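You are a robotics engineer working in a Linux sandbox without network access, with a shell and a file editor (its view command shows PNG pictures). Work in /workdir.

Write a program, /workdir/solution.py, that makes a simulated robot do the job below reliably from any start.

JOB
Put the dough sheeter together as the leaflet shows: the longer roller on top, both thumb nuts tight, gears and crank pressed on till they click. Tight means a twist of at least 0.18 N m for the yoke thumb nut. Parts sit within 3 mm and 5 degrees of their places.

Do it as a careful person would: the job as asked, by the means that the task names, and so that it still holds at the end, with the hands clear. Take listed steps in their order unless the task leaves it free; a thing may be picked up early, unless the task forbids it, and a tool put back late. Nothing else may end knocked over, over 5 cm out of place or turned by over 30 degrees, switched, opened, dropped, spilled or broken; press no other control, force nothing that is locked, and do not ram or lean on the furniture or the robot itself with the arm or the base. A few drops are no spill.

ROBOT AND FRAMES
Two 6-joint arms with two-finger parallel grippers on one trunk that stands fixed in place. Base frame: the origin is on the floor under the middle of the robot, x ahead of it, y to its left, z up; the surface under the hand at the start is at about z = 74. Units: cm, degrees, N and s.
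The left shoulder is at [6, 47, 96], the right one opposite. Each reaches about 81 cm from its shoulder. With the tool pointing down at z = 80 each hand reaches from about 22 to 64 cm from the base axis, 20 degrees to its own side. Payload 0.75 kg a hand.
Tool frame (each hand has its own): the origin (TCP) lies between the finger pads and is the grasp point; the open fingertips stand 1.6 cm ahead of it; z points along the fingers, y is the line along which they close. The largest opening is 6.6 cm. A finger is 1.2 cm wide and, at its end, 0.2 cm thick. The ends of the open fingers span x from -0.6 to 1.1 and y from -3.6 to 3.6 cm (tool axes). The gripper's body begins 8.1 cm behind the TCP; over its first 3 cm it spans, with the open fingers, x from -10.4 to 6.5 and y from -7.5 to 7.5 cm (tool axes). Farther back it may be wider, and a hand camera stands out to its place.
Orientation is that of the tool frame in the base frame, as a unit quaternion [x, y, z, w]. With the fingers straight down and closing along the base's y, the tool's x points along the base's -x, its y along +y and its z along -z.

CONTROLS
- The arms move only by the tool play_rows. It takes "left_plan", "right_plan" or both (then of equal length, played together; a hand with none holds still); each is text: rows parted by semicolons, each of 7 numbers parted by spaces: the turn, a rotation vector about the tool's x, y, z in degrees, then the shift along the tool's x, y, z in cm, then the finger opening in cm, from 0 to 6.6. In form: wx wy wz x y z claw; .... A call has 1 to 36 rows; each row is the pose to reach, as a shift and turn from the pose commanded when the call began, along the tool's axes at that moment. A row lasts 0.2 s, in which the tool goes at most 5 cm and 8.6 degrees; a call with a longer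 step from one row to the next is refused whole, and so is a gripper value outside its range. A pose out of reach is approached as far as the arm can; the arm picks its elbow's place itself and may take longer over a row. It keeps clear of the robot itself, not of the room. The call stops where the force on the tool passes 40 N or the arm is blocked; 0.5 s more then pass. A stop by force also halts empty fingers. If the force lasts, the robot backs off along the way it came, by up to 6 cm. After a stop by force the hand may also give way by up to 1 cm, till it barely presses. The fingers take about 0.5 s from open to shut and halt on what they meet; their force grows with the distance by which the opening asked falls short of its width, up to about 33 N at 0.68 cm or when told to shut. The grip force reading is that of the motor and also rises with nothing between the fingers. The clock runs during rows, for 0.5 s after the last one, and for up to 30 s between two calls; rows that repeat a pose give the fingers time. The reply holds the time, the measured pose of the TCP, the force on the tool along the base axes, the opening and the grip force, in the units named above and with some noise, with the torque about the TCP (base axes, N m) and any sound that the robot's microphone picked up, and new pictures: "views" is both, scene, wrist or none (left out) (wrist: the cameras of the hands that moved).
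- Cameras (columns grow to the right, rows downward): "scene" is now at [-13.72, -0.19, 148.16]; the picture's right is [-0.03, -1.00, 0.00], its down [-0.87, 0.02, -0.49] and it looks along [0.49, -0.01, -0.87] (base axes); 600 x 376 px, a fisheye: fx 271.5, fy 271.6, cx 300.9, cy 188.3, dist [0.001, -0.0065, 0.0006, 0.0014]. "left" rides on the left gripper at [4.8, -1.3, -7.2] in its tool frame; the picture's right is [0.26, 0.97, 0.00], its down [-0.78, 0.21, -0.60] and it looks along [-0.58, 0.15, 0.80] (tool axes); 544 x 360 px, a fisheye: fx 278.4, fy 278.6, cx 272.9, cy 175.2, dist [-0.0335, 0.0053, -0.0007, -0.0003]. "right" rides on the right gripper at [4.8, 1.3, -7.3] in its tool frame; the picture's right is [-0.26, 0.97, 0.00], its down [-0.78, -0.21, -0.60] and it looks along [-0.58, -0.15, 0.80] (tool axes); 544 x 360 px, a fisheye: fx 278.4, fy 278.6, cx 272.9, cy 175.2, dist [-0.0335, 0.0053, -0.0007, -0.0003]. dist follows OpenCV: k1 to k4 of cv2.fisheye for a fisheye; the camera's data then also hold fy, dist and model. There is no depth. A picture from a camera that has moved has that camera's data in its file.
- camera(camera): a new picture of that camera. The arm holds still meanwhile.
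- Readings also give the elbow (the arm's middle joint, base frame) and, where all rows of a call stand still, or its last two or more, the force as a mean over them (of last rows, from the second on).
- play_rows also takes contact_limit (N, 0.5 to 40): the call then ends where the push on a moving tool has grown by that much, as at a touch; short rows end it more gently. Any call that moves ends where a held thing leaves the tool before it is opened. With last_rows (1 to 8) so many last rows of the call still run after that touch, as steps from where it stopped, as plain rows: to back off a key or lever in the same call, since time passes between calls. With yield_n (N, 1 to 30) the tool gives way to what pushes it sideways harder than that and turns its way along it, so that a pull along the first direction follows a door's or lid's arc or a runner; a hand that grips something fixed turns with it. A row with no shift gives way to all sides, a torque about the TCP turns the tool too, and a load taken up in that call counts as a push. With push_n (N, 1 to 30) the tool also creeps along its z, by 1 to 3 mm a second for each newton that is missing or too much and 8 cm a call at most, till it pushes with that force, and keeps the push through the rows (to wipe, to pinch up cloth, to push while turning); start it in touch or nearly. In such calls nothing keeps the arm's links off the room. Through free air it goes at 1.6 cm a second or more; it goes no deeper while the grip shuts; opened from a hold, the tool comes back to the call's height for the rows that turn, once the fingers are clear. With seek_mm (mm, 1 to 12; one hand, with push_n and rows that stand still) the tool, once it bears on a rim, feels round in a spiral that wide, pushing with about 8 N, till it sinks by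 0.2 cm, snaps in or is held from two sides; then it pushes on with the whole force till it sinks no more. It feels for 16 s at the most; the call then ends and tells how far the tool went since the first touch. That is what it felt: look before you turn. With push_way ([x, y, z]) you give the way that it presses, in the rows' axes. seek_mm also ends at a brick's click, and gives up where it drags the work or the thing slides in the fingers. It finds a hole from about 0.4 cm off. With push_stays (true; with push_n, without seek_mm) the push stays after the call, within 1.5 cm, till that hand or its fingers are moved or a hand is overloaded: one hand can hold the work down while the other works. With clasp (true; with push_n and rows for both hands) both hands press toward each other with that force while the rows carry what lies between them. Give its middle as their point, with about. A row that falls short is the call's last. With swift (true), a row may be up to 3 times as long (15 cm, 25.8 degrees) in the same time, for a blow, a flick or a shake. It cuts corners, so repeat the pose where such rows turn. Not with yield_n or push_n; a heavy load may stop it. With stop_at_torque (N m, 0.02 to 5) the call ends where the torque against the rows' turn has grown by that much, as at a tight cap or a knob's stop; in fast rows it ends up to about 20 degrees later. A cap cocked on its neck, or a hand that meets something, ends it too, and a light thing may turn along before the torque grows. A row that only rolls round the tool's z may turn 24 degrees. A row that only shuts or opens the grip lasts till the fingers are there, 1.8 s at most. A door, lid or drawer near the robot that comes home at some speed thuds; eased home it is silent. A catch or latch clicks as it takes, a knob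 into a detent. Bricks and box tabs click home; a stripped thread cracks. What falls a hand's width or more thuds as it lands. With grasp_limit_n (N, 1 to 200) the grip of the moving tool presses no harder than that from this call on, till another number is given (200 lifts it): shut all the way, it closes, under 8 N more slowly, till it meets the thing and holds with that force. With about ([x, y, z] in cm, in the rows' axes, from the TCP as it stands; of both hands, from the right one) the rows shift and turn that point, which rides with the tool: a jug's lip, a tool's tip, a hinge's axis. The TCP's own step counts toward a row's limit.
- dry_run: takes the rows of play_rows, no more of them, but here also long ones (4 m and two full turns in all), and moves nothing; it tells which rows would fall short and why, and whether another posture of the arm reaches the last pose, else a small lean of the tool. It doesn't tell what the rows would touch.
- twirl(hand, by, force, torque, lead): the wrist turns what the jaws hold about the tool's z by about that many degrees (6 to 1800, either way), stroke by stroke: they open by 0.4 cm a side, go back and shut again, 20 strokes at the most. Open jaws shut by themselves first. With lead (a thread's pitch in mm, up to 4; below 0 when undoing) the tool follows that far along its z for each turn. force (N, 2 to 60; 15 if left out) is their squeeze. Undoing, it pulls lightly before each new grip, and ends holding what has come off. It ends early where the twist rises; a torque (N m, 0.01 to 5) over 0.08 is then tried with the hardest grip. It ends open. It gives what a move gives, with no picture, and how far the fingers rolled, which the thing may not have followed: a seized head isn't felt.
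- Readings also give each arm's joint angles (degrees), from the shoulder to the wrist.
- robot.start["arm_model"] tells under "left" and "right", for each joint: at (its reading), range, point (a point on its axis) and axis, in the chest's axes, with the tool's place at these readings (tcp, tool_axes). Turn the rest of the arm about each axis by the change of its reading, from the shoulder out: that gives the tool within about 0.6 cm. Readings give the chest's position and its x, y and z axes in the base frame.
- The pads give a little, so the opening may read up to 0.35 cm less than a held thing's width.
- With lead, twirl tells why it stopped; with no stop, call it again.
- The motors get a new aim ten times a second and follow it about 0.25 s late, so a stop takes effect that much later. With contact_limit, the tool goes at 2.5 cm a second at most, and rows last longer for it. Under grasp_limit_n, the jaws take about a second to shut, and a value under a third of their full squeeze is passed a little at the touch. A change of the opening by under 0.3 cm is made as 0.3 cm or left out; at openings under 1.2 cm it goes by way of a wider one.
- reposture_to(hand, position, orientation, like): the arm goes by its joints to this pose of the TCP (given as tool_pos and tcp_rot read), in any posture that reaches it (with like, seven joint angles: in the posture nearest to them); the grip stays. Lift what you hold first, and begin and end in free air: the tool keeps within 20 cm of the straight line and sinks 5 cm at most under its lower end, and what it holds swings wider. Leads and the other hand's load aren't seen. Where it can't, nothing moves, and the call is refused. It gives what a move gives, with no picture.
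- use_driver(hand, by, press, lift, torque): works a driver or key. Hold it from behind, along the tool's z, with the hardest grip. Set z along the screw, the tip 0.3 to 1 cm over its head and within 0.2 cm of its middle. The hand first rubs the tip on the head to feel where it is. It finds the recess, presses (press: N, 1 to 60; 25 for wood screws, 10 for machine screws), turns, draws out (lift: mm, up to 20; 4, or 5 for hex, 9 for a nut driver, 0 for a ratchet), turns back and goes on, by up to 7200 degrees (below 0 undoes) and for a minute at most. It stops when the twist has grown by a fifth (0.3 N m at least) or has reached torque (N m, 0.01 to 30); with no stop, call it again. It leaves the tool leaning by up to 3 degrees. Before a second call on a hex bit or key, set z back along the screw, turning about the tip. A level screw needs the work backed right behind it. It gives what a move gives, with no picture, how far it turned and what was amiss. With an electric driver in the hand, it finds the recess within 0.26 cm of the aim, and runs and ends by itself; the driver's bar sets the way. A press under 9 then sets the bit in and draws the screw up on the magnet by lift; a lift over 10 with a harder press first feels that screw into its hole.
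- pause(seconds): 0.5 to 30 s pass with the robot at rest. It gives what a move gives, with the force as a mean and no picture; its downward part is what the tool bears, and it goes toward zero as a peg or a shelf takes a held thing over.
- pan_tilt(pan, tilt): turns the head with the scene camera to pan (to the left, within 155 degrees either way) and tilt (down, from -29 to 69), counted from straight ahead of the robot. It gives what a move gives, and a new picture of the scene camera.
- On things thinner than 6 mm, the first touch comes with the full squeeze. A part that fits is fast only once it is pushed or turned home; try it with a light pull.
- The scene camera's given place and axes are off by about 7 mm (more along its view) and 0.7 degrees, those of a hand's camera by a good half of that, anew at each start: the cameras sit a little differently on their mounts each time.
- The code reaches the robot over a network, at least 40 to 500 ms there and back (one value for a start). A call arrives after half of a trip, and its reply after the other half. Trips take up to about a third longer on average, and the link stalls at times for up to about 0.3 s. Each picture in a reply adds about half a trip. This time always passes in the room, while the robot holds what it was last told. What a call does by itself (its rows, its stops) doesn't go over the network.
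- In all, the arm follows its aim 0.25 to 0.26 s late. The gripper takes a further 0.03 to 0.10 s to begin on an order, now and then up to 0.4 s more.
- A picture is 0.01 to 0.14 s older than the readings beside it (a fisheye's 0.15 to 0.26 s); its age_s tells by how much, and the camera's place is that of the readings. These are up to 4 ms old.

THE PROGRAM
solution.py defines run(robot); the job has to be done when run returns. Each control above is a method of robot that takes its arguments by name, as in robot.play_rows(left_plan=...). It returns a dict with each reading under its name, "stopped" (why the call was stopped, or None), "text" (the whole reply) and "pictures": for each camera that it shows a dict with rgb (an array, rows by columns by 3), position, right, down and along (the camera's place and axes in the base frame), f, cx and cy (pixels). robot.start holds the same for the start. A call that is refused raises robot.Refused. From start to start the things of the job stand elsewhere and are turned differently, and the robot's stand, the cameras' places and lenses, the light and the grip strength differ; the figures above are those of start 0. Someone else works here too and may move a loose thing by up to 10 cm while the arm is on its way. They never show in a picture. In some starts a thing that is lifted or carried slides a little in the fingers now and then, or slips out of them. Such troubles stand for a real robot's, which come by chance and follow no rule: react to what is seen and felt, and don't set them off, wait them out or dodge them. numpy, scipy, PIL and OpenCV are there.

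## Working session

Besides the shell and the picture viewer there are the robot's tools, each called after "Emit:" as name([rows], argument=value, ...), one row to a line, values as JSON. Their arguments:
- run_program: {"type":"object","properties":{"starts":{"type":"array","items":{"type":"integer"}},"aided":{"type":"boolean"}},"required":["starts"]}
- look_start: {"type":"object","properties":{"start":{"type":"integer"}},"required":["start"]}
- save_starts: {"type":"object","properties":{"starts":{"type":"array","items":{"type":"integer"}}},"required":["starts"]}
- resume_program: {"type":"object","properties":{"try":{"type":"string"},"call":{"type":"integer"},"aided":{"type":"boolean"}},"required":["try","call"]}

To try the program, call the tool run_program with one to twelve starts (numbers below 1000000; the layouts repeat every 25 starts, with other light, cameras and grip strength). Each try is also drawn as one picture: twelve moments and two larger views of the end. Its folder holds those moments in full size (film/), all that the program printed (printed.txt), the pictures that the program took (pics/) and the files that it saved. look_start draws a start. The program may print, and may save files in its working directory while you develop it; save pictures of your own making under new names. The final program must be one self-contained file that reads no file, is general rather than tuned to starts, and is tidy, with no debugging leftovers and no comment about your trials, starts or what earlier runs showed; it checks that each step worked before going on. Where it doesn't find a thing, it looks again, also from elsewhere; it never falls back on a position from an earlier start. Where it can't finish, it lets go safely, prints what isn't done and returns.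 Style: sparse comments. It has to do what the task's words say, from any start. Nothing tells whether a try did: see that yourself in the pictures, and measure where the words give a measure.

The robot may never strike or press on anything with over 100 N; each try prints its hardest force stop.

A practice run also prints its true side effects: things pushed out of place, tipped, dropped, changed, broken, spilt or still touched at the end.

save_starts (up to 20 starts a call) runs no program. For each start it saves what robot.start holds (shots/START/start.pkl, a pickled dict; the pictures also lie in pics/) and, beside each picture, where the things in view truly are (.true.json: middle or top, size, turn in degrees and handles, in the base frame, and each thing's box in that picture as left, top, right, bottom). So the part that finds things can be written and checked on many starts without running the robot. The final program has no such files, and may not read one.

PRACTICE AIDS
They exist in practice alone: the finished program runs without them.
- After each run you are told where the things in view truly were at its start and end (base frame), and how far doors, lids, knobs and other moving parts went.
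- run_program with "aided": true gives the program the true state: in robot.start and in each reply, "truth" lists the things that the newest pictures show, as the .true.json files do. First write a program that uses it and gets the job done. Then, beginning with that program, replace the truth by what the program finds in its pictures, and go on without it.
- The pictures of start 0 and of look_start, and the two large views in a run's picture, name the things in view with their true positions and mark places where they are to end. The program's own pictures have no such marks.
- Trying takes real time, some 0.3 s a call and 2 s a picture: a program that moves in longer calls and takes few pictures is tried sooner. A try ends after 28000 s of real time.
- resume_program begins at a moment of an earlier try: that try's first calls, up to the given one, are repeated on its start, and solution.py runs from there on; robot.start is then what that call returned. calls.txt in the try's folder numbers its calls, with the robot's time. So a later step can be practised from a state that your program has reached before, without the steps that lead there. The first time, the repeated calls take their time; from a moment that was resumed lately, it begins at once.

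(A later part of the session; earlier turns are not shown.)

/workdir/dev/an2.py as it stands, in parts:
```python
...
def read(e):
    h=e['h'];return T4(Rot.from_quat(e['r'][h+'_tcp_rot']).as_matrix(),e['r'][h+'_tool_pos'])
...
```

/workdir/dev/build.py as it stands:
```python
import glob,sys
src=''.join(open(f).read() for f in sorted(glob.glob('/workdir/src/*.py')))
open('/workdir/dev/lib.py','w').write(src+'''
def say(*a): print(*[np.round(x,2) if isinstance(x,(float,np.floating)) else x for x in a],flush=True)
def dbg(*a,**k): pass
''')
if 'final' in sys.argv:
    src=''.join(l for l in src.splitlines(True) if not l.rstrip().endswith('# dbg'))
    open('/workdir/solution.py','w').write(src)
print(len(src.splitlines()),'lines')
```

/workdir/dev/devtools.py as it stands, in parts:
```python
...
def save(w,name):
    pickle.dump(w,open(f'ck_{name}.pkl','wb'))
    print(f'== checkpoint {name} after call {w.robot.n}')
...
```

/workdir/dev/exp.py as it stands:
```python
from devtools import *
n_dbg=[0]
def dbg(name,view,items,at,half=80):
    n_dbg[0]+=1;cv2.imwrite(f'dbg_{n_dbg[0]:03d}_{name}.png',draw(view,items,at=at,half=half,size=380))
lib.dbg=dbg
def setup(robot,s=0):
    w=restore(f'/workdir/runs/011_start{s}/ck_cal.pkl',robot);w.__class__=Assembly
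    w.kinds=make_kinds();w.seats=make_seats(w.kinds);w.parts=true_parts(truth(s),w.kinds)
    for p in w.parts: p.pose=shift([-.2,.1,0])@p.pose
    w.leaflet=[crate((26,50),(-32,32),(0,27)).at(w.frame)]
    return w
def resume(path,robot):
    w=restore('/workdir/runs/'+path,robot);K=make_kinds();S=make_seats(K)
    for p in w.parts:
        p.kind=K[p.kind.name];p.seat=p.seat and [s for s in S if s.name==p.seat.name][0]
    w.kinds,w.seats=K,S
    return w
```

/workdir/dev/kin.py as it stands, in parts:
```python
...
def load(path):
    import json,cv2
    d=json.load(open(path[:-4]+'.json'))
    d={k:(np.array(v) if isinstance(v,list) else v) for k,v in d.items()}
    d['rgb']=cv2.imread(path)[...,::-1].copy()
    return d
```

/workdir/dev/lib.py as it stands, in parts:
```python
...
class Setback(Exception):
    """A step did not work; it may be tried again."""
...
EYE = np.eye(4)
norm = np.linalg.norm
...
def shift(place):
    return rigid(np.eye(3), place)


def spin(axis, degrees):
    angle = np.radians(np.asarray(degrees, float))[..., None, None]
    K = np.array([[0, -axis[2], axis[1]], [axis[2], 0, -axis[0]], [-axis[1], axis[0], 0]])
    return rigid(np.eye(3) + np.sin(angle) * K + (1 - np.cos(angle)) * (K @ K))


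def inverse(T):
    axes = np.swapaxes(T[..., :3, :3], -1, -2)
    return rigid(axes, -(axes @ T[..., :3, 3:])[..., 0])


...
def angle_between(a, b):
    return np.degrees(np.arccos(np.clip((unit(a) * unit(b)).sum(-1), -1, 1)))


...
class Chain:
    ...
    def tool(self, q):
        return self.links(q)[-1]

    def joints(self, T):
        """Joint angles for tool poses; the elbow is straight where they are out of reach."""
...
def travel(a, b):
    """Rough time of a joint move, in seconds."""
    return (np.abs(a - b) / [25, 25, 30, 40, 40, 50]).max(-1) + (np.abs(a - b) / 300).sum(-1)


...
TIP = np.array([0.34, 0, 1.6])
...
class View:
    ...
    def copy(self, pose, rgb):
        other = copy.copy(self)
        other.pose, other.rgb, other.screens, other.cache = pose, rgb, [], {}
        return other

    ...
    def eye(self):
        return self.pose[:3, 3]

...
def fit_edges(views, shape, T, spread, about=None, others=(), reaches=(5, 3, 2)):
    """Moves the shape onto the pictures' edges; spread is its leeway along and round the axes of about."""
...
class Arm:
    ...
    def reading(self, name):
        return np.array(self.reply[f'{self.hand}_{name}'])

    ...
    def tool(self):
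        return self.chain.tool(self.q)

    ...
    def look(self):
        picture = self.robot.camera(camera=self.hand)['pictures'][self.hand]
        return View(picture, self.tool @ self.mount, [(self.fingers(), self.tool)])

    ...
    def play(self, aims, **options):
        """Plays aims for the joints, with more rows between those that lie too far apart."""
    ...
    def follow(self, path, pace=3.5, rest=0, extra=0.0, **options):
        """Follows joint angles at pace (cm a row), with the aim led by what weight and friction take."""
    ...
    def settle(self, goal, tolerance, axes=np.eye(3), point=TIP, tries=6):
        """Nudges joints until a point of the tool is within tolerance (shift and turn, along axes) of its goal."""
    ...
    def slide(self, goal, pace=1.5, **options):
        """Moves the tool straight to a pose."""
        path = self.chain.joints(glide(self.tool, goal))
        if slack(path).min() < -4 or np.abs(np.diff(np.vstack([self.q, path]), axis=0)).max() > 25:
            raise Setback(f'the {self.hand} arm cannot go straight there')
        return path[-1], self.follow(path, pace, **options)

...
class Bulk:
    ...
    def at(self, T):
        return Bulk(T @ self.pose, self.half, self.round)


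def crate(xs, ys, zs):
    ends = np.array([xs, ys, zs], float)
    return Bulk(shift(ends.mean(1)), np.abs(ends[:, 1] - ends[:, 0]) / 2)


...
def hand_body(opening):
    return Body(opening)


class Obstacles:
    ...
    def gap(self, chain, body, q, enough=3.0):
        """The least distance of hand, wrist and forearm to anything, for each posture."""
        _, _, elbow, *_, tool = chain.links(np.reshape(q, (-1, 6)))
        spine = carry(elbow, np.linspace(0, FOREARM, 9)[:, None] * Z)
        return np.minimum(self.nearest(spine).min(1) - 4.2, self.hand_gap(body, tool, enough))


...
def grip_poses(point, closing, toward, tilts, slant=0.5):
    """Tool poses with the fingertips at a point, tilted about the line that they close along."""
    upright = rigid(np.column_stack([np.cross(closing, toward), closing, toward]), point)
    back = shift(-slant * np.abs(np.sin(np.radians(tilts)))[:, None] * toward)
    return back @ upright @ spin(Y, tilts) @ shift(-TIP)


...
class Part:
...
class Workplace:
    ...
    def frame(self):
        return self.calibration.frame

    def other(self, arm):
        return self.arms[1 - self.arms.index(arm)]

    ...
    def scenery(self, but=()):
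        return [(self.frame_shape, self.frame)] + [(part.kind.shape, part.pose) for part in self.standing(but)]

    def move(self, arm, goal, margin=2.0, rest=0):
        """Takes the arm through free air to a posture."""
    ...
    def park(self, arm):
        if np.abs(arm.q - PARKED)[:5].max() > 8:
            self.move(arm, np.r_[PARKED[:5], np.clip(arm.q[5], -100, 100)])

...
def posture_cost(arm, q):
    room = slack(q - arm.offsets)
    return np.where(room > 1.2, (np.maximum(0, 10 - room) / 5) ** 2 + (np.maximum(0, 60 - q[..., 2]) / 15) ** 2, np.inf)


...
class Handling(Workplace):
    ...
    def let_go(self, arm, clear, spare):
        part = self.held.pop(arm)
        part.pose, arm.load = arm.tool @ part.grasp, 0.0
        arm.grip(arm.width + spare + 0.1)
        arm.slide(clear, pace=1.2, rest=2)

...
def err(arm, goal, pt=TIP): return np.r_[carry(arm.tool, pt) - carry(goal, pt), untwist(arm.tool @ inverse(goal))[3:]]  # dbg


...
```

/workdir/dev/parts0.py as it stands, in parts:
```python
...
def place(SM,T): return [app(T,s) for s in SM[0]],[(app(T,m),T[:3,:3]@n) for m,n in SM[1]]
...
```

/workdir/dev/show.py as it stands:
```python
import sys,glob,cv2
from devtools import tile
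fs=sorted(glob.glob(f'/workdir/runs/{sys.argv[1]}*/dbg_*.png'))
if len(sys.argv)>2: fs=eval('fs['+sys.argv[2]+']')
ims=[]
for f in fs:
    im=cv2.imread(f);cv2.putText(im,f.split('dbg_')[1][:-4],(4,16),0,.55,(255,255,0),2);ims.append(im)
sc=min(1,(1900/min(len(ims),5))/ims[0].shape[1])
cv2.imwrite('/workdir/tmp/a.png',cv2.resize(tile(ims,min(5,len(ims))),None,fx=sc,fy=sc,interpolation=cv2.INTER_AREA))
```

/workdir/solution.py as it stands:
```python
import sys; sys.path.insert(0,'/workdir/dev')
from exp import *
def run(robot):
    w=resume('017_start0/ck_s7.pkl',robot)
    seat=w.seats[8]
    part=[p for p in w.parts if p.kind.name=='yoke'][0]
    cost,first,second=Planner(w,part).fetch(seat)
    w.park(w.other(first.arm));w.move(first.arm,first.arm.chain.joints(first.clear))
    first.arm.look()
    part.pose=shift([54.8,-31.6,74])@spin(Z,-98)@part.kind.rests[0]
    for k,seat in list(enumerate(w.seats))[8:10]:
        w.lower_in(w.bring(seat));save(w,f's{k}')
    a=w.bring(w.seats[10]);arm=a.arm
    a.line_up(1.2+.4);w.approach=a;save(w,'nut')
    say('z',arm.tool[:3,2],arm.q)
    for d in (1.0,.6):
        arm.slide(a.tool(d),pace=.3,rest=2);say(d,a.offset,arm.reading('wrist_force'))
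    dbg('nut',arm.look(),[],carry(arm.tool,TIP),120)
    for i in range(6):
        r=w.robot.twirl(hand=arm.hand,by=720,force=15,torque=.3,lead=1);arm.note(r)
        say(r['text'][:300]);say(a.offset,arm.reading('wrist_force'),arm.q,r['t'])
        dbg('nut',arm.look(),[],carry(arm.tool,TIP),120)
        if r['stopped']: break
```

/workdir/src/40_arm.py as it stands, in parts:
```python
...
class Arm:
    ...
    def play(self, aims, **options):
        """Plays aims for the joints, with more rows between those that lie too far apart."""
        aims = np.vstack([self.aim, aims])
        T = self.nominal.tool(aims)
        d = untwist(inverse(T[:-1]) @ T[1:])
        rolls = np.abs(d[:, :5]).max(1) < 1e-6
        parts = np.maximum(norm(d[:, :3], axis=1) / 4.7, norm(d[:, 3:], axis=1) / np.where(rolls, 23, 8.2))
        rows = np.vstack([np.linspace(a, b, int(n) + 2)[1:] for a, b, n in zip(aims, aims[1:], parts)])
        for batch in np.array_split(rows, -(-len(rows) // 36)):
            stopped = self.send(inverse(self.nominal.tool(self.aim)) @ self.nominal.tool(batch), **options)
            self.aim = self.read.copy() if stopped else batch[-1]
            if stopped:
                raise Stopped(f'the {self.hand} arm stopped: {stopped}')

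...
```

View /workdir/tmp/a.png

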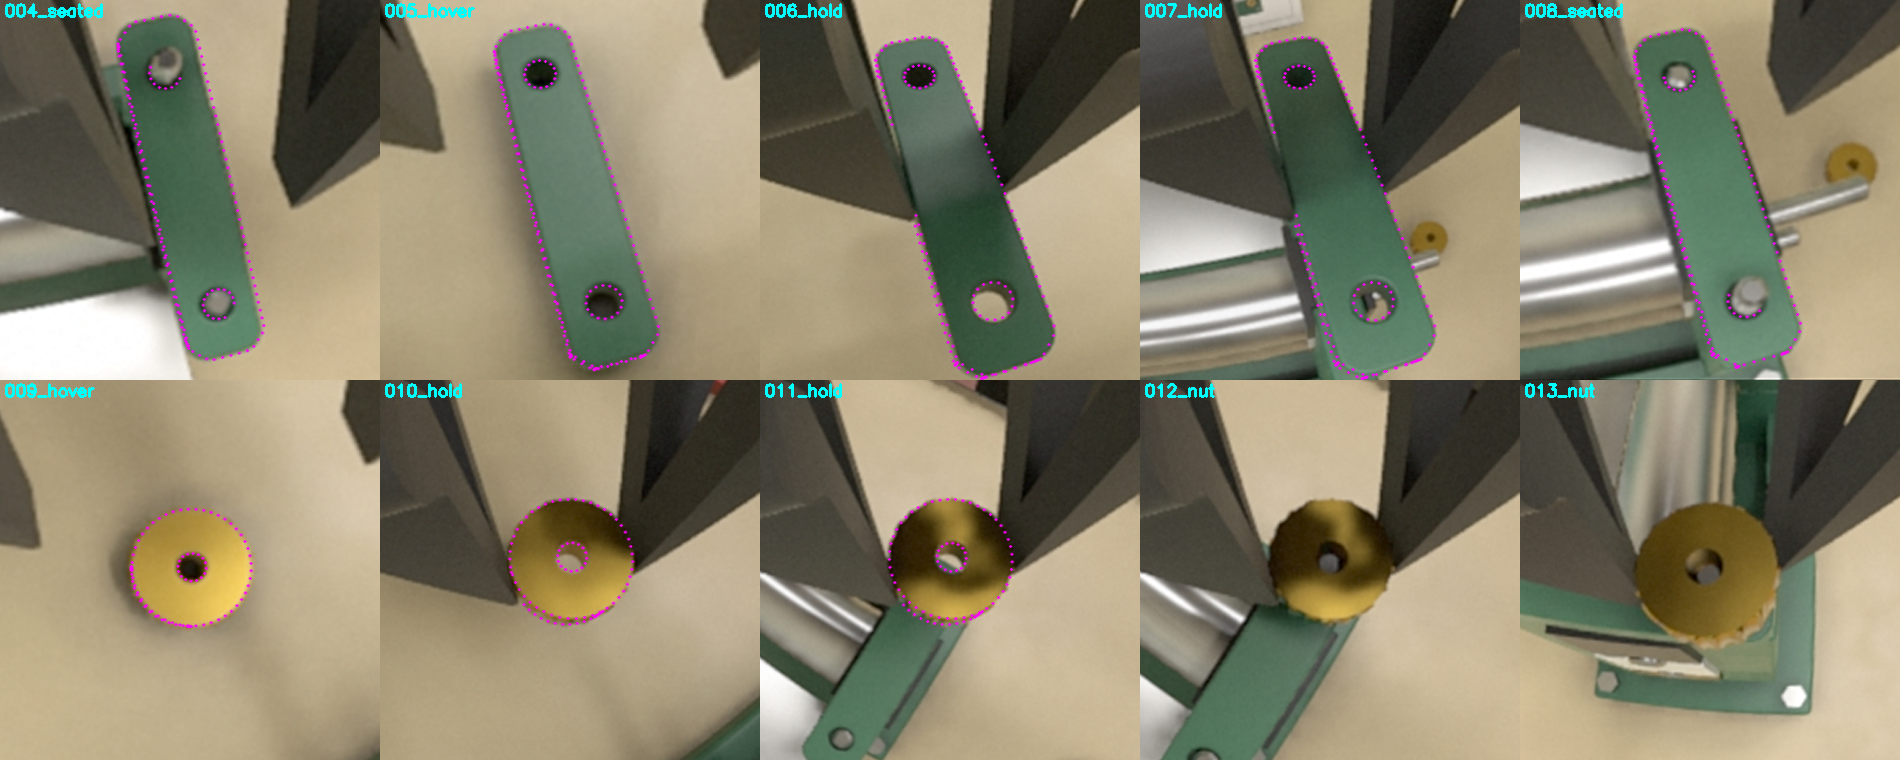

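```bash
cd /workdir
cat > src/82_nuts.py <<'E'


# ---------------------------------------------------------------- turning a nut

@dataclass
class Stroke:
    """Tool poses round a stud, clockwise from above, for a nut that is right down."""
    arm: Arm
    tools: np.ndarray
    degrees: float
    rolls: bool
    cost: float


def best_stroke(place, nut, home):
    """The arm and tilt that turn the nut fastest. A tool that stands on the stud's axis only has to roll."""
    obstacles, body, step = place.obstacles(but=[nut]), hand_body(3.5), 4
    strokes = []
    for arm, tilt in itertools.product(place.arms, np.arange(-60, 61, 7.5)):
        grip = grip_poses(0.4 * Z, X, -Z, np.array([tilt]), 0.45)[0]
        grip = grip @ shift((TIP[0] if tilt == 0 else 0) * X)
        tools = home @ spin(Z, -np.arange(0, 720, step)) @ grip
        q, above = arm.chain.joints(tools), arm.chain.joints(shift(3 * Z) @ tools)
        good = np.maximum(posture_cost(arm, q), posture_cost(arm, above)) < 5
        good[1:] &= np.abs(np.diff(q, axis=0)).max(1) < 4 * step
        good[good] = obstacles.gap(arm.chain, body, q[good], 0.3) > 0.15 if good.any() else []
        runs = [list(run) for ok, run in itertools.groupby(range(len(good)), good.__getitem__) if ok]
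        run = max(runs, key=len, default=[])[:81 if tilt == 0 else 36]
        if len(run) > 5:
            degrees = step * (len(run) - 1)
            seconds = 5 + 2 * (degrees / 110 if tilt == 0 else travel(q[run][1:], q[run][:-1]).sum())
            strokes.append(Stroke(arm, tools[run], degrees, tilt == 0, seconds / degrees))
            say('   stroke', arm.hand, tilt, degrees, 360 * seconds / degrees)  # dbg
    if not strokes:
        raise Setback('no hand can turn the thumb nut')
    return min(strokes, key=lambda stroke: stroke.cost)
E
python dev/build.py; cat > /workdir/dev/n1.py <<'E'
from exp import *
w=resume('018_start0/ck_nut.pkl',None)
nut=list(w.held.values())[0];w.held={}
lib.say=lambda *a:None
L=pickle.load(open('/workdir/tmp/layouts.pkl','rb'))
for s in range(25):
    F=L[s][0]; F=F if np.shape(F)==(4,4) else None
    if F is None: print(L[s][0]);break
    w.calibration.frame=F;w.leaflet=[crate((26,50),(-32,32),(0,27)).at(F)]
    w.parts=[Part(t.kind,F@t.pose,seat=t) for t in w.seats[:12]]
    out=[]
    for p in w.parts[10:]:
        t=time.time();k=best_stroke(w,p,p.pose);out+=[k.arm.hand,round(float(angle_between(k.tools[0,:3,2],-Z))),k.degrees,round(k.cost*360),round(time.time()-t,1)]
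    print(s,F[:2,3],out)
E
cd dev; python n1.py
```

```text
1704 lines
0 [40.5  -4.39] ['left', 0, 320, 12, 1.5, 'right', 0, 320, 12, 1.5]
1 [56.78 -4.03] ['left', 30, 80, 50, 0.4, 'right', 23, 128, 38, 0.5]
2 [39.44 -1.6 ] ['left', 0, 320, 12, 1.6, 'right', 0, 320, 12, 1.6]
3 [51.77  1.19] ['left', 8, 128, 33, 0.8, 'right', 15, 120, 36, 0.7]
4 [50.79 -4.65] ['left', 23, 108, 40, 0.7, 'right', 0, 320, 12, 1.0]
5 [ 46.16 -11.48] ['right', 8, 140, 31, 1.1, 'right', 0, 320, 12, 1.4]
6 [39.94 11.72] ['left', 0, 320, 12, 1.5, 'left', 0, 320, 12, 1.6]
7 [39.11 17.95] ['left', 0, 320, 12, 1.5, 'left', 0, 320, 12, 1.5]
8 [45.01  0.54] ['left', 0, 320, 12, 1.2, 'right', 0, 320, 12, 1.2]
9 [39.94 -0.85] ['left', 0, 320, 12, 1.5, 'right', 0, 320, 12, 1.5]
10 [45.48  5.61] ['left', 0, 320, 12, 1.2, 'right', 15, 140, 34, 1.0]
11 [34.45  5.8 ] ['left', 0, 320, 12, 1.6, 'left', 0, 320, 12, 1.9]
12 [40.4  -4.31] ['left', 0, 320, 12, 1.5, 'right', 0, 320, 12, 1.5]
13 [50.13  1.11] ['left', 0, 320, 12, 0.9, 'right', 15, 140, 34, 0.8]
14 [45.18  4.36] ['left', 0, 320, 12, 1.3, 'right', 8, 140, 31, 1.1]
15 [38.18  1.08] ['left', 0, 320, 12, 1.7, 'right', 0, 320, 12, 1.7]
16 [45.32  5.3 ] ['left', 0, 320, 12, 1.3, 'right', 15, 140, 33, 1.1]
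17 [ 39.08 -11.4 ] ['right', 0, 320, 12, 1.7, 'right', 0, 320, 12, 1.6]
18 [ 49.93 -10.27] ['right', 23, 124, 39, 0.8, 'right', 0, 320, 12, 1.2]
19 [ 39.52 -11.12] ['right', 0, 320, 12, 1.7, 'right', 0, 320, 12, 1.6]
20 [39.65  0.  ] ['left', 0, 320, 12, 1.6, 'right', 0, 320, 12, 1.6]
21 [ 40.25 -19.35] ['right', 0, 320, 12, 1.5, 'right', 0, 320, 12, 1.5]
22 [38.63 -0.  ] ['left', 0, 320, 12, 1.6, 'right', 0, 320, 12, 1.6]
23 [ 45.55 -15.45] ['right', 0, 320, 12, 1.3, 'right', 0, 320, 12, 1.3]
24 [38.52  9.34] ['left', 0, 320, 12, 1.5, 'left', 0, 320, 12, 1.6]
```

```bash
cd /workdir; cat > solution.py <<'E'
import sys; sys.path.insert(0,'/workdir/dev')
from exp import *
def run(robot):
    w=resume('018_start0/ck_nut.pkl',robot)
    a=w.approach;a.seat=w.seats[10];arm=a.arm;nut=a.part
    arm.slide(a.tool(.35),pace=.3,rest=2);say(a.offset,arm.reading('wrist_force'))
    w.let_go(arm,a.tool(4),.8);nut.seat=a.seat;home=w.frame@a.seat.pose;nut.pose=shift(.6*Z)@home
    save(w,'on')
    k=best_stroke(w,nut,home);arm=k.arm
    w.park(w.other(arm));arm.opening=3.5
    w.move(arm,arm.chain.joints(shift(3*Z)@k.tools[0]),rest=2)
    def see():
        v=arm.look();f=fit_edges([v],nut.kind.shape,nut.pose,[.03,.03,.5,.5,.5,0],shift(nut.centre),w.scenery([nut]),(6,4,3,2))
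        nut.pose=f.pose;say('  nut',(inverse(home)@f.pose)[:3,3],f.quality);dbg('nut',v,[(nut.kind.shape,f.pose)],nut.centre,100)
    see()
    arm.slide(k.tools[0],pace=1.2);arm.settle(k.tools[0],[.08,.08,.12,1,1,3],tries=3);say('at',err(arm,k.tools[0]))
    save(w,'at')
    for i in range(9):
        arm.grip(0,12);say('grip',arm.width,arm.reading('finger_force'),arm.reading('wrist_force'))
        q0=arm.q[5];start=arm.aim.copy()
        try: arm.play([arm.aim+k.degrees*arm.side*np.eye(6)[5]],stop_at_torque=.1)
        except Stopped as e: say(e)
        say(i,'turned',arm.q[5]-q0,'tq',arm.reading('ft_torque'),arm.reading('wrist_force'),err(arm,k.tools[0])[:3],arm.reply['t'],arm.width)
        stop=arm.reply['stopped']
        if stop: break
        arm.grip(3.5);arm.play([start]);see()
    save(w,'snug')
    say(arm.reply['text'][-400:])
    arm.grip(3.5);arm.play([start]);see();arm.grip(0)
    for i in range(14):
        arm.play([arm.aim+2*arm.side*np.eye(6)[5]]*3)
        say('aim',arm.aim[5]-start[5],'q',arm.read[5]-start[5],arm.reading('ft_torque'),[l for l in arm.reply['text'].split('\n') if 'sound' in l or 'heard' in l])
        if abs(arm.reading('ft_torque')[2])>.4: break
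    arm.grip(3.5);arm.slide(shift(4*Z)@arm.tool)
E
```

```text
(no output)
```

Emit:
resume_program(try="018_start0", call=269)

```text
start 0: the program crashed; ended at 668 s after 12 calls; force stops 0; side effects: pd nut is still touched; picture: runs/019_start0/film.png
truly, at the start (base frame, cm): brass bottom bearing middle [28.8, 24.3, 74.7], turned 95.0 degrees; brass bottom bearing middle [27.6, 18.6, 74.7], turned 106.0 degrees; white middle bearing middle [52.1, 2.7, 75.9], turned 28.0 degrees; white middle bearing middle [23.3, -0.6, 75.9], turned 21.0 degrees; black top bearing middle [27.5, 10.7, 75.7], turned 163.0 degrees; black top bearing middle [61.3, 7.8, 75.7], turned -173.0 degrees; lower sheeter roller middle [42.8, 20.7, 76.6], turned 13.0 degrees; upper sheeter roller middle [50.5, 21.7, 76.6], turned -167.0 degrees; green sheeter yoke middle [50.6, -28.2, 74.5], turned -100.0 degrees; green sheeter yoke middle [37.8, -38.2, 74.5], turned -52.0 degrees; yoke thumb nut middle [66.1, -27.7, 74.6], turned -149.0 degrees; yoke thumb nut middle [43.8, -21.2, 74.6], turned 88.0 degrees; white sheeter gear middle [49.5, -54.8, 75.1], turned -161.0 degrees; red sheeter gear middle [32.7, -28.1, 75.1], turned 70.0 degrees; sheeter crank middle [57.7, -8.6, 75.0], turned 36.0 degrees; roller rest middle [46.4, 22.5, 74.7], turned -77.0 degrees
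truly, at the end (base frame, cm): brass bottom bearing middle [40.0, -12.4, 80.9], turned 90.0 degrees; white middle bearing middle [40.0, -12.5, 83.5], turned 90.0 degrees; black top bearing middle [40.0, 2.3, 87.0], turned -90.0 degrees; black top bearing middle [40.0, -12.4, 87.0], turned 90.0 degrees; lower sheeter roller middle [40.0, -6.1, 81.6], turned 0.0 degrees; upper sheeter roller middle [40.0, -6.9, 85.3], turned -180.0 degrees; green sheeter yoke middle [40.0, -12.4, 89.3], turned 90.0 degrees; green sheeter yoke middle [40.0, 2.4, 89.3], turned 90.0 degrees; yoke thumb nut middle [66.1, -27.7, 74.6], turned -149.0 degrees; yoke thumb nut middle [37.3, 2.4, 91.0], turned 60.0 degrees; white sheeter gear middle [49.5, -54.8, 75.1], turned -161.0 degrees; red sheeter gear middle [32.7, -28.1, 75.1], turned 70.0 degrees; sheeter crank middle [57.7, -8.6, 75.0], turned 36.0 degrees; roller rest middle [46.4, 22.5, 74.7], turned -77.0 degrees; dough sheeter leaflet middle [75.4, 3.5, 87.3], turned -86.0 degrees
[ 0.   -0.03  0.59 -0.12  0.06  0.06] [-1.  -1.5  9. ]
== checkpoint on after call 272
   stroke left -60.0 88 62.18
   stroke left -52.5 84 53.52
   stroke left -45.0 88 53.44
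   stroke left -37.5 140 46.23
   stroke left -30.0 140 41.31
   stroke left -22.5 140 36.84
   stroke left -15.0 140 33.13
   stroke left -7.5 140 30.83
   stroke left 0.0 320 12.17
   stroke left 7.5 128 32.45
   stroke left 15.0 104 37.61
   stroke left 22.5 96 42.46
   stroke left 30.0 92 46.81
   stroke left 37.5 92 50.99
   stroke left 45.0 88 53.79
   stroke left 52.5 84 54.63
   stroke left 60.0 88 62.89
   stroke right -60.0 72 65.84
   stroke right -52.5 68 60.2
   stroke right -45.0 76 59.59
   stroke right -37.5 140 44.67
   stroke right -30.0 140 40.29
   stroke right -22.5 140 36.47
   stroke right -15.0 140 33.54
   stroke right -7.5 92 38.14
   stroke right 7.5 44 59.97
   stroke right 15.0 60 51.06
   stroke right 22.5 68 50.78
   stroke right 30.0 72 53.26
   stroke right 37.5 72 56.73
   stroke right 45.0 72 59.35
   stroke right 52.5 68 60.92
   stroke right 60.0 68 66.34
  nut [-0.03 -0.01  0.68] 0.65
at [ 0.07  0.02  0.02  0.12 -0.17 -0.02]
== checkpoint at after call 279
grip 2.55 9.1 [-2.8  3.3 -0.2]
Traceback (most recent call last):
  File "solution.py", line 21, in run
    try: arm.play([arm.aim+k.degrees*arm.side*np.eye(6)[5]],stop_at_torque=.1)
         ~~~~~~~~^^^^^^^^^^^^^^^^^^^^^^^^^^^^^^^^^^^^^^^^^^^^^^^^^^^^^^^^^^^^^
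  File "/workdir/dev/lib.py", line 623, in play
    stopped = self.send(inverse(self.nominal.tool(self.aim)) @ self.nominal.tool(batch), **options)
  File "/workdir/dev/lib.py", line 611, in send
    self.note(self.robot.play_rows(**{f'{self.hand}_plan': rows}, **options))
              ~~~~~~~~~~~~~~~~~~~~^^^^^^^^^^^^^^^^^^^^^^^^^^^^^^^^^^^^^^^^^^
  File "/workdir/dev/devtools.py", line 15, in g
    s.n+=1;r=f(**k)
             ~^^^^^
Refused: row 1 steps farther than a row can; nothing moved
```

```bash
cd /workdir; python - <<'E'
p='src/40_arm.py';s=open(p).read()
s=s.replace('''        rolls = np.abs(d[:, :5]).max(1) < 1e-6
        parts = np.maximum(norm(d[:, :3], axis=1) / 4.7, norm(d[:, 3:], axis=1) / np.where(rolls, 23, 8.2))
''','''        turns = np.abs(np.diff(aims, axis=0))
        parts = np.where(turns[:, :5].any(1), np.maximum(norm(d[:, :3], axis=1) / 4.7, norm(d[:, 3:], axis=1) / 8.2), turns[:, 5] / 23)
''')
s=s.replace("np.linspace(a, b, int(n) + 2)[1:]","np.linspace(a, b, int(n) + 2)[1:]")
open(p,'w').write(s)
p='src/82_nuts.py';s=open(p).read()
s=''.join(l for l in s.splitlines(True) if "say('   stroke'" not in l);open(p,'w').write(s)
s=open('solution.py').read()
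i=s.index("    w=resume");j=s.index("    def see");k=s.index("    see()\n");l=s.index("    for i in range(9)")
s=s[:i]+'''    w=resume('019_start0/ck_at.pkl',robot)
    nut=[p for p in w.parts if p.seat is w.seats[10]][0];home=w.frame@nut.seat.pose
    k=best_stroke(w,nut,home);arm=k.arm
'''+s[j:k]+s[l:]
open('solution.py','w').write(s)
E
python dev/build.py
```

```text
1703 lines
```

Emit:
resume_program(try="019_start0", call=279)

```text
start 0: the program crashed; ended at 706 s after 22 calls; force stops 1, the hardest at 51 N; side effects: pd nut is still touched; picture: runs/020_start0/film.png
truly, at the start (base frame, cm): brass bottom bearing middle [28.8, 24.3, 74.7], turned 95.0 degrees; brass bottom bearing middle [27.6, 18.6, 74.7], turned 106.0 degrees; white middle bearing middle [52.1, 2.7, 75.9], turned 28.0 degrees; white middle bearing middle [23.3, -0.6, 75.9], turned 21.0 degrees; black top bearing middle [27.5, 10.7, 75.7], turned 163.0 degrees; black top bearing middle [61.3, 7.8, 75.7], turned -173.0 degrees; lower sheeter roller middle [42.8, 20.7, 76.6], turned 13.0 degrees; upper sheeter roller middle [50.5, 21.7, 76.6], turned -167.0 degrees; green sheeter yoke middle [50.6, -28.2, 74.5], turned -100.0 degrees; green sheeter yoke middle [37.8, -38.2, 74.5], turned -52.0 degrees; yoke thumb nut middle [66.1, -27.7, 74.6], turned -149.0 degrees; yoke thumb nut middle [43.8, -21.2, 74.6], turned 88.0 degrees; white sheeter gear middle [49.5, -54.8, 75.1], turned -161.0 degrees; red sheeter gear middle [32.7, -28.1, 75.1], turned 70.0 degrees; sheeter crank middle [57.7, -8.6, 75.0], turned 36.0 degrees; roller rest middle [46.4, 22.5, 74.7], turned -77.0 degrees
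truly, at the end (base frame, cm): brass bottom bearing middle [40.0, -12.4, 80.9], turned 90.0 degrees; white middle bearing middle [40.0, -12.5, 83.5], turned 90.0 degrees; black top bearing middle [40.0, 2.3, 87.0], turned -90.0 degrees; black top bearing middle [40.0, -12.4, 87.0], turned 90.0 degrees; lower sheeter roller middle [40.0, -6.1, 81.6], turned 0.0 degrees; upper sheeter roller middle [40.0, -6.9, 85.3], turned -180.0 degrees; green sheeter yoke middle [40.0, -12.4, 89.3], turned 90.0 degrees; green sheeter yoke middle [40.1, 2.5, 89.3], turned 90.0 degrees; yoke thumb nut middle [66.1, -27.7, 74.6], turned -149.0 degrees; yoke thumb nut middle [37.3, 2.4, 90.8], turned -128.0 degrees; white sheeter gear middle [49.5, -54.8, 75.1], turned -161.0 degrees; red sheeter gear middle [32.7, -28.1, 75.1], turned 70.0 degrees; sheeter crank middle [57.7, -8.6, 75.0], turned 36.0 degrees; roller rest middle [46.4, 22.5, 74.7], turned -77.0 degrees; dough sheeter leaflet middle [75.4, 3.5, 87.3], turned -86.0 degrees
grip 2.55 9.9 [-0.7 -1.6  4.9]
0 turned -319.3 tq [-0.08  0.08 -0.01] [-0.1 -1.4  0.4] [ 0.15  0.2  -0.23] 673.1 2.55
  nut [-0.03  0.01  0.61] 0.69
grip 2.48 9.8 [-2.9  2.2 -0.6]
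the left arm stopped: stopped in row 8 (left hand): the torque grew by the amount asked; the commanded pose is now the measured one
1 turned -143.1 tq [-0.06 -0.01 -0.07] [-0.8  1.9  1.5] [-0.34  0.45 -0.33] 683.5 2.41
== checkpoint snug after call 286
ht_joint angles: [-4.0, -35.3, 0.0, 122.6, -2.6, 78.6, -96.9]
right_elbow: [-6.38, -46.08, 123.9]
left joints allow a turn about the tool's z of: [190.0, -150.0]
chest position: [-0.01, -0.0, 96.0]
chest axes: [[1.0, 0.0, 0.0], [0.0, 1.0, 0.0], [0.0, 0.0, 1.0]]
head pan, tilt: [-1.6, 60.7]
stopped in row 8 (left hand): the torque grew by the amount asked; the commanded pose is now the measured one
  nut [-0.02  0.    0.66] 0.7
aim -2.0 q -1.35 [-0.26 -0.23 -0.11] []
aim -4.0 q -3.57 [-0.17 -0.19 -0.1 ] []
aim -6.0 q -5.75 [-0.14 -0.17 -0.11] []
aim -8.0 q -7.63 [-0.19 -0.22 -0.1 ] []
aim -10.0 q -9.76 [-0.21 -0.21 -0.12] []
aim -12.0 q -11.54 [-0.07  0.09 -0.14] []
aim -14.0 q -13.56 [-0.1  -0.07 -0.17] []
aim -16.0 q -16.06 [-0.26  0.   -0.21] []
aim -18.0 q -17.98 [-0.29 -0.05 -0.2 ] []
aim -20.0 q -19.85 [-0.02  0.1  -0.16] []
Traceback (most recent call last):
  File "solution.py", line 23, in run
    arm.play([arm.aim+2*arm.side*np.eye(6)[5]]*3)
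    ~~~~~~~~^^^^^^^^^^^^^^^^^^^^^^^^^^^^^^^^^^^^^
  File "/workdir/dev/lib.py", line 626, in play
    raise Stopped(f'the {self.hand} arm stopped: {stopped}')
lib.Stopped: the left arm stopped: stopped in row 3 (left hand): the force on the tool passed its limit at 51 N (the readings are from after the stop); the commanded pose is now the measured one
```

```bash
cd /workdir; grep -E "^---|left_tool_pos|left_wrist_force|left_joint|left_width|left_ft|stopped" runs/020_start0/replies.txt | cut -c1-260 | sed -n '1,75p' | awk '/^---/{printf "\n%s", substr($0,1,22); next}{sub(/left_[a-z_ ]*:/,""); printf " |%s",$0}'; cd dev; python show.py 020
```

```text
--- 280 play_rows {'le | [37.16, 2.36, 91.85] | [-0.7, -1.6, 4.9] | [0.04, 0.04, -0.06] | 2.55 | [54.5, 41.8, 0.0, 53.2, 1.7, 84.7, 166.0]
--- 281 play_rows {'le | [37.15, 2.37, 91.74] | [-0.1, -1.4, 0.4] | [-0.08, 0.08, -0.01] | 2.55 | [54.5, 41.8, 0.0, 53.4, 1.7, 84.5, -153.3]
--- 282 play_rows {'le | [37.24, 2.41, 91.71] | [-0.7, 1.1, 1.5] | [-0.1, -0.02, 0.0] | 3.54 | [54.4, 41.8, 0.0, 53.4, 1.6, 84.5, -153.5]
--- 283 play_rows {'le | [37.26, 2.54, 91.59] | [-0.2, -0.1, 0.9] | [0.02, 0.06, 0.01] | 3.54 | [54.3, 41.8, 0.0, 53.5, 1.7, 84.6, 165.8]
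--- 284 camera {'camer
--- 285 play_rows {'le | [37.1, 2.44, 91.64] | [-2.9, 2.2, -0.6] | [-0.11, -0.05, -0.03] | 2.48 | [54.5, 41.8, 0.0, 53.5, 1.7, 84.6, 166.0]
--- 286 play_rows {'le | [37.24, 2.28, 91.63] | [-0.8, 1.9, 1.5] | [-0.06, -0.01, -0.07] | 2.41 | [54.4, 42.0, 0.0, 53.3, 1.7, 84.3, 22.9] |stopped in row 8 (left hand): the torque grew by the amount asked; the commanded pose is now the measured one
--- 287 play_rows {'le | [37.27, 2.3, 91.63] | [-1.2, 2.0, 0.1] | [-0.1, 0.01, 0.03] | 3.54 | [54.4, 42.0, 0.0, 53.3, 1.6, 84.3, 23.7]
--- 288 play_rows {'le | [36.61, 0.85, 91.69] | [12.8, -23.0, -14.4] | [-0.39, 0.35, -0.72] | 3.64 | [55.7, 41.9, 0.0, 53.3, 2.2, 81.9, 162.0]
--- 289 camera {'camer
--- 290 play_rows {'le | [37.56, 1.13, 91.73] | [19.7, -31.0, -7.7] | [-0.11, -0.08, -0.12] | 1.67 | [54.8, 41.9, 0.0, 53.2, 1.9, 81.0, 165.6]
--- 291 play_rows {'le | [37.53, 1.13, 91.73] | [16.4, -25.3, -14.2] | [-0.26, -0.23, -0.11] | 1.67 | [54.9, 42.0, 0.0, 53.0, 1.8, 81.3, 164.8]
--- 292 play_rows {'le | [37.51, 1.11, 91.72] | [15.9, -26.6, -7.4] | [-0.17, -0.19, -0.1] | 1.67 | [54.9, 42.1, 0.0, 53.0, 1.8, 81.3, 162.6]
--- 293 play_rows {'le | [37.46, 1.07, 91.71] | [15.8, -25.7, -6.3] | [-0.14, -0.17, -0.11] | 1.67 | [54.9, 42.1, 0.0, 53.0, 1.9, 81.3, 160.4]
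```

View /workdir/tmp/a.png

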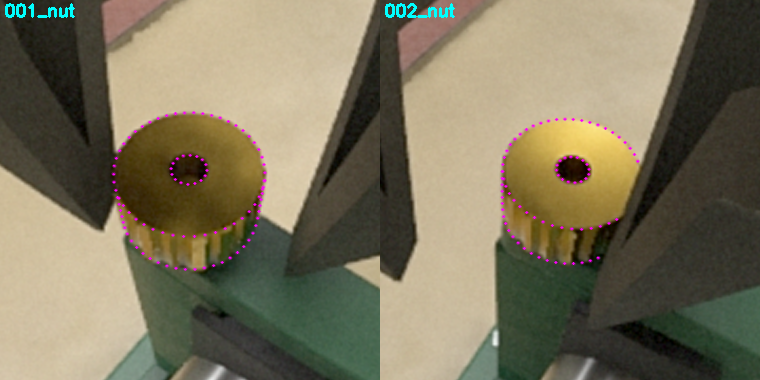

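```bash
cd /workdir; python - <<'E'
p='src/82_nuts.py';s=open(p).read()
s=s.replace("grip_poses(0.4 * Z, X, -Z, np.array([tilt]), 0.45)","grip_poses(0.6 * Z, X, -Z, np.array([tilt]), 0.3)").replace("hand_body(3.5)","hand_body(NUT_OPENING)")
s=s.replace('''@dataclass
class Stroke''','''NUT_OPENING = 4.0
THREAD = 0.6


@dataclass
class Stroke''')
s+='''

class Turning:
    """A hand at a nut. The fingertips stay well above the yoke, since the arm sinks a little as it rolls."""

    def __init__(self, stroke):
        self.stroke, self.arm, self.lift = stroke, stroke.arm, EYE

    def line_up(self, height):
        self.lift = shift(0.7 * np.clip(height, 0, THREAD) * Z)
        goal = self.lift @ self.stroke.tools[0]
        if norm((self.arm.tool - goal)[:3, 3]) > 0.8:
            self.arm.slide(goal, pace=1.2)
        self.arm.settle(goal, [0.14, 0.14, 0.12, 1.2, 1.2, 8], tries=3)
        say('  at', err(self.arm, goal))  # dbg

    def sweep(self, degrees, speed, torque):
        """Turns to an angle of the stroke, at speed degrees a row. Tells whether the torque ended it."""
        arm, tools = self.arm, self.lift @ self.stroke.tools
        path = arm.chain.joints(tools)
        angles = np.linspace(0, self.stroke.degrees, len(path))
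        now = np.interp(arm.side * arm.q[5], arm.side * path[:, 5], angles) if self.stroke.rolls else angles[norm(path - arm.q, axis=1).argmin()]
        steps = np.linspace(now, degrees, int(abs(degrees - now) / speed) + 2)[1:]
        try:
            if self.stroke.rolls:
                arm.play(arm.aim + np.outer(arm.side * (steps - now), np.eye(6)[5]), stop_at_torque=torque)
            else:
                arm.follow(np.column_stack([np.interp(steps, angles, q) for q in path.T]), min(speed, 7.5) / 2.1, stop_at_torque=torque)
        except Stopped as stop:
            if 'torque' not in str(stop):
                raise
            return True
        return False
'''
open(p,'w').write(s)
E
python dev/build.py; cat > solution.py <<'E'
import sys; sys.path.insert(0,'/workdir/dev')
from exp import *
def run(robot):
    w=resume('019_start0/ck_at.pkl',robot)
    nut=[p for p in w.parts if p.seat is w.seats[10]][0];home=w.frame@nut.seat.pose
    k=best_stroke(w,nut,home);arm=k.arm;t=Turning(k)
    def see():
        v=arm.look();f=fit_edges([v],nut.kind.shape,nut.pose,[.03,.03,.5,.5,.5,0],shift(nut.centre),w.scenery([nut]),(6,4,3,2))
        nut.pose=f.pose;h=(inverse(home)@f.pose)[:3,3];say('  nut',h,f.quality);dbg('nut',v,[(nut.kind.shape,f.pose)],nut.centre,100);return h[2]
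    arm.grip(4);h=.6
    for i in range(9):
        t.line_up(h)
        arm.grip(0,12);q0=arm.q[5]
        stop=t.sweep(k.degrees,23,.1)
        say(i,'turned',arm.q[5]-q0,'tq',arm.reading('ft_torque'),arm.reading('wrist_force'),err(arm,k.tools[0],np.zeros(3))[:3],arm.reply['t'],arm.width)
        arm.grip(4);say(' back',t.sweep(0,23,.2));h=see()
        if stop: break
    t.line_up(h);save(w,'snug');arm.grip(0);start=arm.aim.copy()
    for i in range(30):
        arm.play([arm.aim+(1 if i<12 else 3)*arm.side*np.eye(6)[5]]*3)
        say('aim',arm.aim[5]-start[5],'q',arm.read[5]-start[5],arm.reading('ft_torque')[2],arm.reading('wrist_force'),arm.reply['text'].split('head pan')[1].split('\n')[1:])
    arm.grip(4);arm.slide(shift(4*Z)@arm.tool);see()
E
```

```text
1740 lines
```

Emit:
resume_program(try="019_start0", call=279)

```text
start 0: the program crashed; ended at 793 s after 74 calls; force stops 0; side effects: pd nut is still touched; picture: runs/021_start0/film.png
truly, at the start (base frame, cm): brass bottom bearing middle [28.8, 24.3, 74.7], turned 95.0 degrees; brass bottom bearing middle [27.6, 18.6, 74.7], turned 106.0 degrees; white middle bearing middle [52.1, 2.7, 75.9], turned 28.0 degrees; white middle bearing middle [23.3, -0.6, 75.9], turned 21.0 degrees; black top bearing middle [27.5, 10.7, 75.7], turned 163.0 degrees; black top bearing middle [61.3, 7.8, 75.7], turned -173.0 degrees; lower sheeter roller middle [42.8, 20.7, 76.6], turned 13.0 degrees; upper sheeter roller middle [50.5, 21.7, 76.6], turned -167.0 degrees; green sheeter yoke middle [50.6, -28.2, 74.5], turned -100.0 degrees; green sheeter yoke middle [37.8, -38.2, 74.5], turned -52.0 degrees; yoke thumb nut middle [66.1, -27.7, 74.6], turned -149.0 degrees; yoke thumb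 nut middle [43.8, -21.2, 74.6], turned 88.0 degrees; white sheeter gear middle [49.5, -54.8, 75.1], turned -161.0 degrees; red sheeter gear middle [32.7, -28.1, 75.1], turned 70.0 degrees; sheeter crank middle [57.7, -8.6, 75.0], turned 36.0 degrees; roller rest middle [46.4, 22.5, 74.7], turned -77.0 degrees
truly, at the end (base frame, cm): brass bottom bearing middle [40.0, -12.4, 80.9], turned 90.0 degrees; white middle bearing middle [40.0, -12.5, 83.5], turned 90.0 degrees; black top bearing middle [40.0, 2.3, 87.0], turned -90.0 degrees; black top bearing middle [40.0, -12.4, 87.0], turned 90.0 degrees; lower sheeter roller middle [40.0, -6.1, 81.6], turned 0.0 degrees; upper sheeter roller middle [40.0, -6.9, 85.3], turned -180.0 degrees; green sheeter yoke middle [40.0, -12.4, 89.3], turned 90.0 degrees; green sheeter yoke middle [40.0, 2.4, 89.3], turned 90.0 degrees; yoke thumb nut middle [66.1, -27.7, 74.6], turned -149.0 degrees; yoke thumb nut middle [37.3, 2.4, 90.4], turned 63.0 degrees; white sheeter gear middle [49.5, -54.8, 75.1], turned -161.0 degrees; red sheeter gear middle [32.7, -28.1, 75.1], turned 70.0 degrees; sheeter crank middle [57.7, -8.6, 75.0], turned 36.0 degrees; roller rest middle [46.4, 22.5, 74.7], turned -77.0 degrees; dough sheeter leaflet middle [75.4, 3.5, 87.3], turned -86.0 degrees
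 -2.6] [0.01 0.04 0.19] 704.1 2.41
 back False
  nut [-0.04 -0.01  0.44] 0.7
  at [-0.07  0.13 -0.02  0.28 -0.3  -0.17]
3 turned -319.53 tq [0.07 0.   0.06] [ 2.5 -2.7 -0.1] [ 0.03 -0.01  0.26] 716.3 2.45
 back False
  nut [-0.03 -0.04  0.38] 0.67
  at [-0.02  0.02 -0.04 -0.23 -0.42 -0.79]
4 turned -318.88 tq [-0.04 -0.01  0.08] [-0.1  0.5 -0.2] [-0.02  0.05  0.21] 727.0 2.52
 back False
  nut [-0.03 -0.03  0.28] 0.72
  at [-0.01 -0.   -0.04 -0.07 -0.37 -0.34]
5 turned -318.98 tq [-0.11 -0.03  0.04] [-1.9  1.7  0. ] [-0.01 -0.   -0.14] 739.0 2.52
 back False
  nut [-0.05 -0.03  0.2 ] 0.69
  at [-0.02  0.04 -0.09  0.09  0.18 -0.27]
6 turned -273.26 tq [-0.15 -0.09 -0.03] [ 1.2  0.2 -0.1] [0.69 0.27 0.09] 750.8 2.28
 back False
  nut [-0.05 -0.05  0.14] 0.68
  at [ 0.01  0.   -0.01  0.03  0.28 -0.18]
== checkpoint snug after call 328
aim -1.0 q 0.65 0.05 [ 0.3 -0.6  0.1] []
aim -2.0 q -1.2 -0.04 [ 1.5 -0.6  1.8] []
aim -3.0 q -1.9 0.0 [ 0.3 -0.7  0. ] []
aim -4.0 q -2.8 0.09 [-1.7 -1.  -0.3] []
aim -5.0 q -3.42 0.03 [-0.6 -0.8  0.3] []
aim -6.0 q -4.38 0.08 [-0.6  0.2 -0.3] []
aim -7.0 q -5.11 0.14 [-1.1  0.7 -0.6] []
aim -8.0 q -5.77 0.13 [ 0.5 -2.8  2. ] []
aim -9.0 q -6.67 0.18 [-1.6  0.6 -0.1] []
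aim -10.0 q -7.31 0.19 [-1.  -0.5 -0.4] []
aim -11.0 q -8.38 0.27 [ 1.6 -4.   2.5] []
aim -12.0 q -9.21 0.25 [ 1.5 -5.3  3.5] []
aim -15.0 q -11.71 0.34 [ 3.1 -5.1  1.9] []
aim -18.0 q -14.38 0.38 [ 0.7 -4.1  2.7] []
aim -21.0 q -17.57 0.45 [ 1.  -3.1  2.1] []
aim -24.0 q -20.5 0.42 [ 0.3 -2.5  0.3] []
aim -27.0 q -24.02 0.34 [ 2.7 -7.2  3.3] []
aim -30.0 q -27.28 0.26 [ 2.  -6.  -0.2] []
aim -33.0 q -31.59 0.05 [ 0.9 -3.8  1.2] []
aim -36.0 q -34.42 0.14 [ 0.6 -4.5 -1.1] []
aim -39.0 q -37.22 0.13 [ 4.  -7.7  0.3] []
aim -42.0 q -39.8 0.22 [ 5.7 -9.8  2.9] []
aim -45.0 q -42.28 0.23 [ 3.2 -8.3  1.3] []
Traceback (most recent call last):
  File "solution.py", line 20, in run
    arm.play([arm.aim+(1 if i<12 else 3)*arm.side*np.eye(6)[5]]*3)
    ~~~~~~~~^^^^^^^^^^^^^^^^^^^^^^^^^^^^^^^^^^^^^^^^^^^^^^^^^^^^^^
  File "/workdir/dev/lib.py", line 626, in play
    raise Stopped(f'the {self.hand} arm stopped: {stopped}')
lib.Stopped: the left arm stopped: stopped in row 3 (left hand): the held thing left the tool; the commanded pose is now the measured one
```

```bash
cd /workdir; head -14 runs/021_start0/printed.txt; grep -E "^---|left_tool_pos|left_width|left_ft|stopped|sound" runs/021_start0/replies.txt | cut -c1-200 | awk '/^---/{printf "\n%s", substr($0,1,8); next}{sub(/left_[a-z_ ]*:/,""); printf " |%s",$0}' | tail -34; cd dev; python show.py 021
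```

```text
  at [-0.02 -0.06 -0.24  0.03  0.17 -0.08]
0 turned -319.5 tq [-0.04 -0.03  0.08] [-0.2  1.5  0.8] [-0.02  0.01  0.08] 677.8 2.55
 back False
  nut [-0.04 -0.02  0.6 ] 0.7
  at [-0.06 -0.04  0.04  0.05  0.29 -0.58]
1 turned -318.64 tq [-0.01  0.    0.03] [-0.7  3.   0.6] [-0.04 -0.    0.77] 691.4 2.41
 back False
  nut [-0.03 -0.02  0.59] 0.65
  at [-0.01  0.09  0.02  0.02  0.02 -0.34]
2 turned -318.93 tq [-0.09  0.07  0.04] [ 4.8 -7.1 -2.6] [0.01 0.04 0.19] 704.1 2.41
 back False
  nut [-0.04 -0.01  0.44] 0.7
  at [-0.07  0.13 -0.02  0.28 -0.3  -0.17]
3 turned -319.53 tq [0.07 0.   0.06] [ 2.5 -2.7 -0.1] [ 0.03 -0.01  0.26] 716.3 2.45
--- 320  | [37.16, 2.37, 92.22] | [-0.08, -0.08, -0.03] | 4.05
--- 321  | [37.2, 2.31, 92.27] | [0.13, 0.03, 0.01] | 2.55
--- 322  | [37.87, 2.6, 92.26] | [-0.15, -0.09, -0.03] | 2.28 |stopped in row 14 (left hand): the torque grew by the amount asked; the commanded pose is now the measured one
--- 323  | [37.52, 2.37, 92.25] | [-0.04, -0.06, -0.03] | 4.05
--- 324  | [37.38, 2.44, 92.29] | [0.04, 0.09, 0.03] | 4.05
--- 325 
--- 326  | [36.69, 2.12, 92.28] | [-0.01, -0.01, -0.02] | 4.05
--- 327  | [36.66, 2.15, 92.28] | [-0.02, -0.09, -0.01] | 4.05
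--- 328  | [37.2, 2.33, 92.26] | [0.02, -0.01, 0.0] | 4.05
--- 329  | [37.17, 2.33, 92.26] | [-0.14, 0.04, -0.02] | 2.45
--- 330  | [37.17, 2.32, 92.26] | [-0.01, 0.1, 0.05] | 2.45
--- 331  | [37.19, 2.29, 92.26] | [0.09, 0.07, -0.04] | 2.41
--- 332  | [37.18, 2.28, 92.26] | [0.01, 0.08, 0.0] | 2.41
--- 333  | [37.19, 2.27, 92.28] | [0.02, 0.0, 0.09] | 2.41
--- 334  | [37.19, 2.26, 92.28] | [0.0, 0.11, 0.03] | 2.38
--- 335  | [37.19, 2.26, 92.28] | [0.01, -0.04, 0.08] | 2.38
--- 336  | [37.19, 2.26, 92.28] | [0.02, -0.03, 0.14] | 2.38
--- 337  | [37.19, 2.25, 92.28] | [0.04, 0.12, 0.13] | 2.38
--- 338  | [37.19, 2.25, 92.28] | [-0.01, -0.1, 0.18] | 2.38
--- 339  | [37.19, 2.25, 92.28] | [-0.03, -0.03, 0.19] | 2.38
--- 340  | [37.2, 2.26, 92.28] | [0.05, 0.06, 0.27] | 2.38
--- 341  | [37.2, 2.24, 92.27] | [0.05, 0.07, 0.25] | 2.38
--- 342  | [37.2, 2.24, 92.27] | [0.11, 0.06, 0.34] | 2.38
--- 343  | [37.2, 2.23, 92.27] | [0.06, -0.01, 0.38] | 2.38
--- 344  | [37.19, 2.22, 92.27] | [0.08, 0.07, 0.45] | 2.38
--- 345  | [37.18, 2.17, 92.26] | [0.06, 0.02, 0.42] | 2.41
--- 346  | [37.17, 2.11, 92.29] | [0.07, 0.1, 0.34] | 2.41
--- 347  | [37.13, 2.07, 92.3] | [-0.08, 0.03, 0.26] | 2.41
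--- 348  | [37.05, 1.95, 92.28] | [-0.12, -0.12, 0.05] | 2.35
--- 349  | [37.01, 1.91, 92.29] | [-0.16, -0.17, 0.14] | 2.35
--- 350  | [37.0, 1.86, 92.31] | [-0.05, -0.13, 0.13] | 2.31
--- 351  | [36.97, 1.81, 92.31] | [0.02, 0.05, 0.22] | 2.28
--- 352  | [36.92, 1.78, 92.31] | [0.02, 0.02, 0.23] | 2.28
--- 353  | [36.34, 0.99, 92.36] | [-0.03, 0.03, 0.03] | 0.0 |stopped in row 3 (left hand): the held thing left the tool; the commanded pose is now the measured one
```

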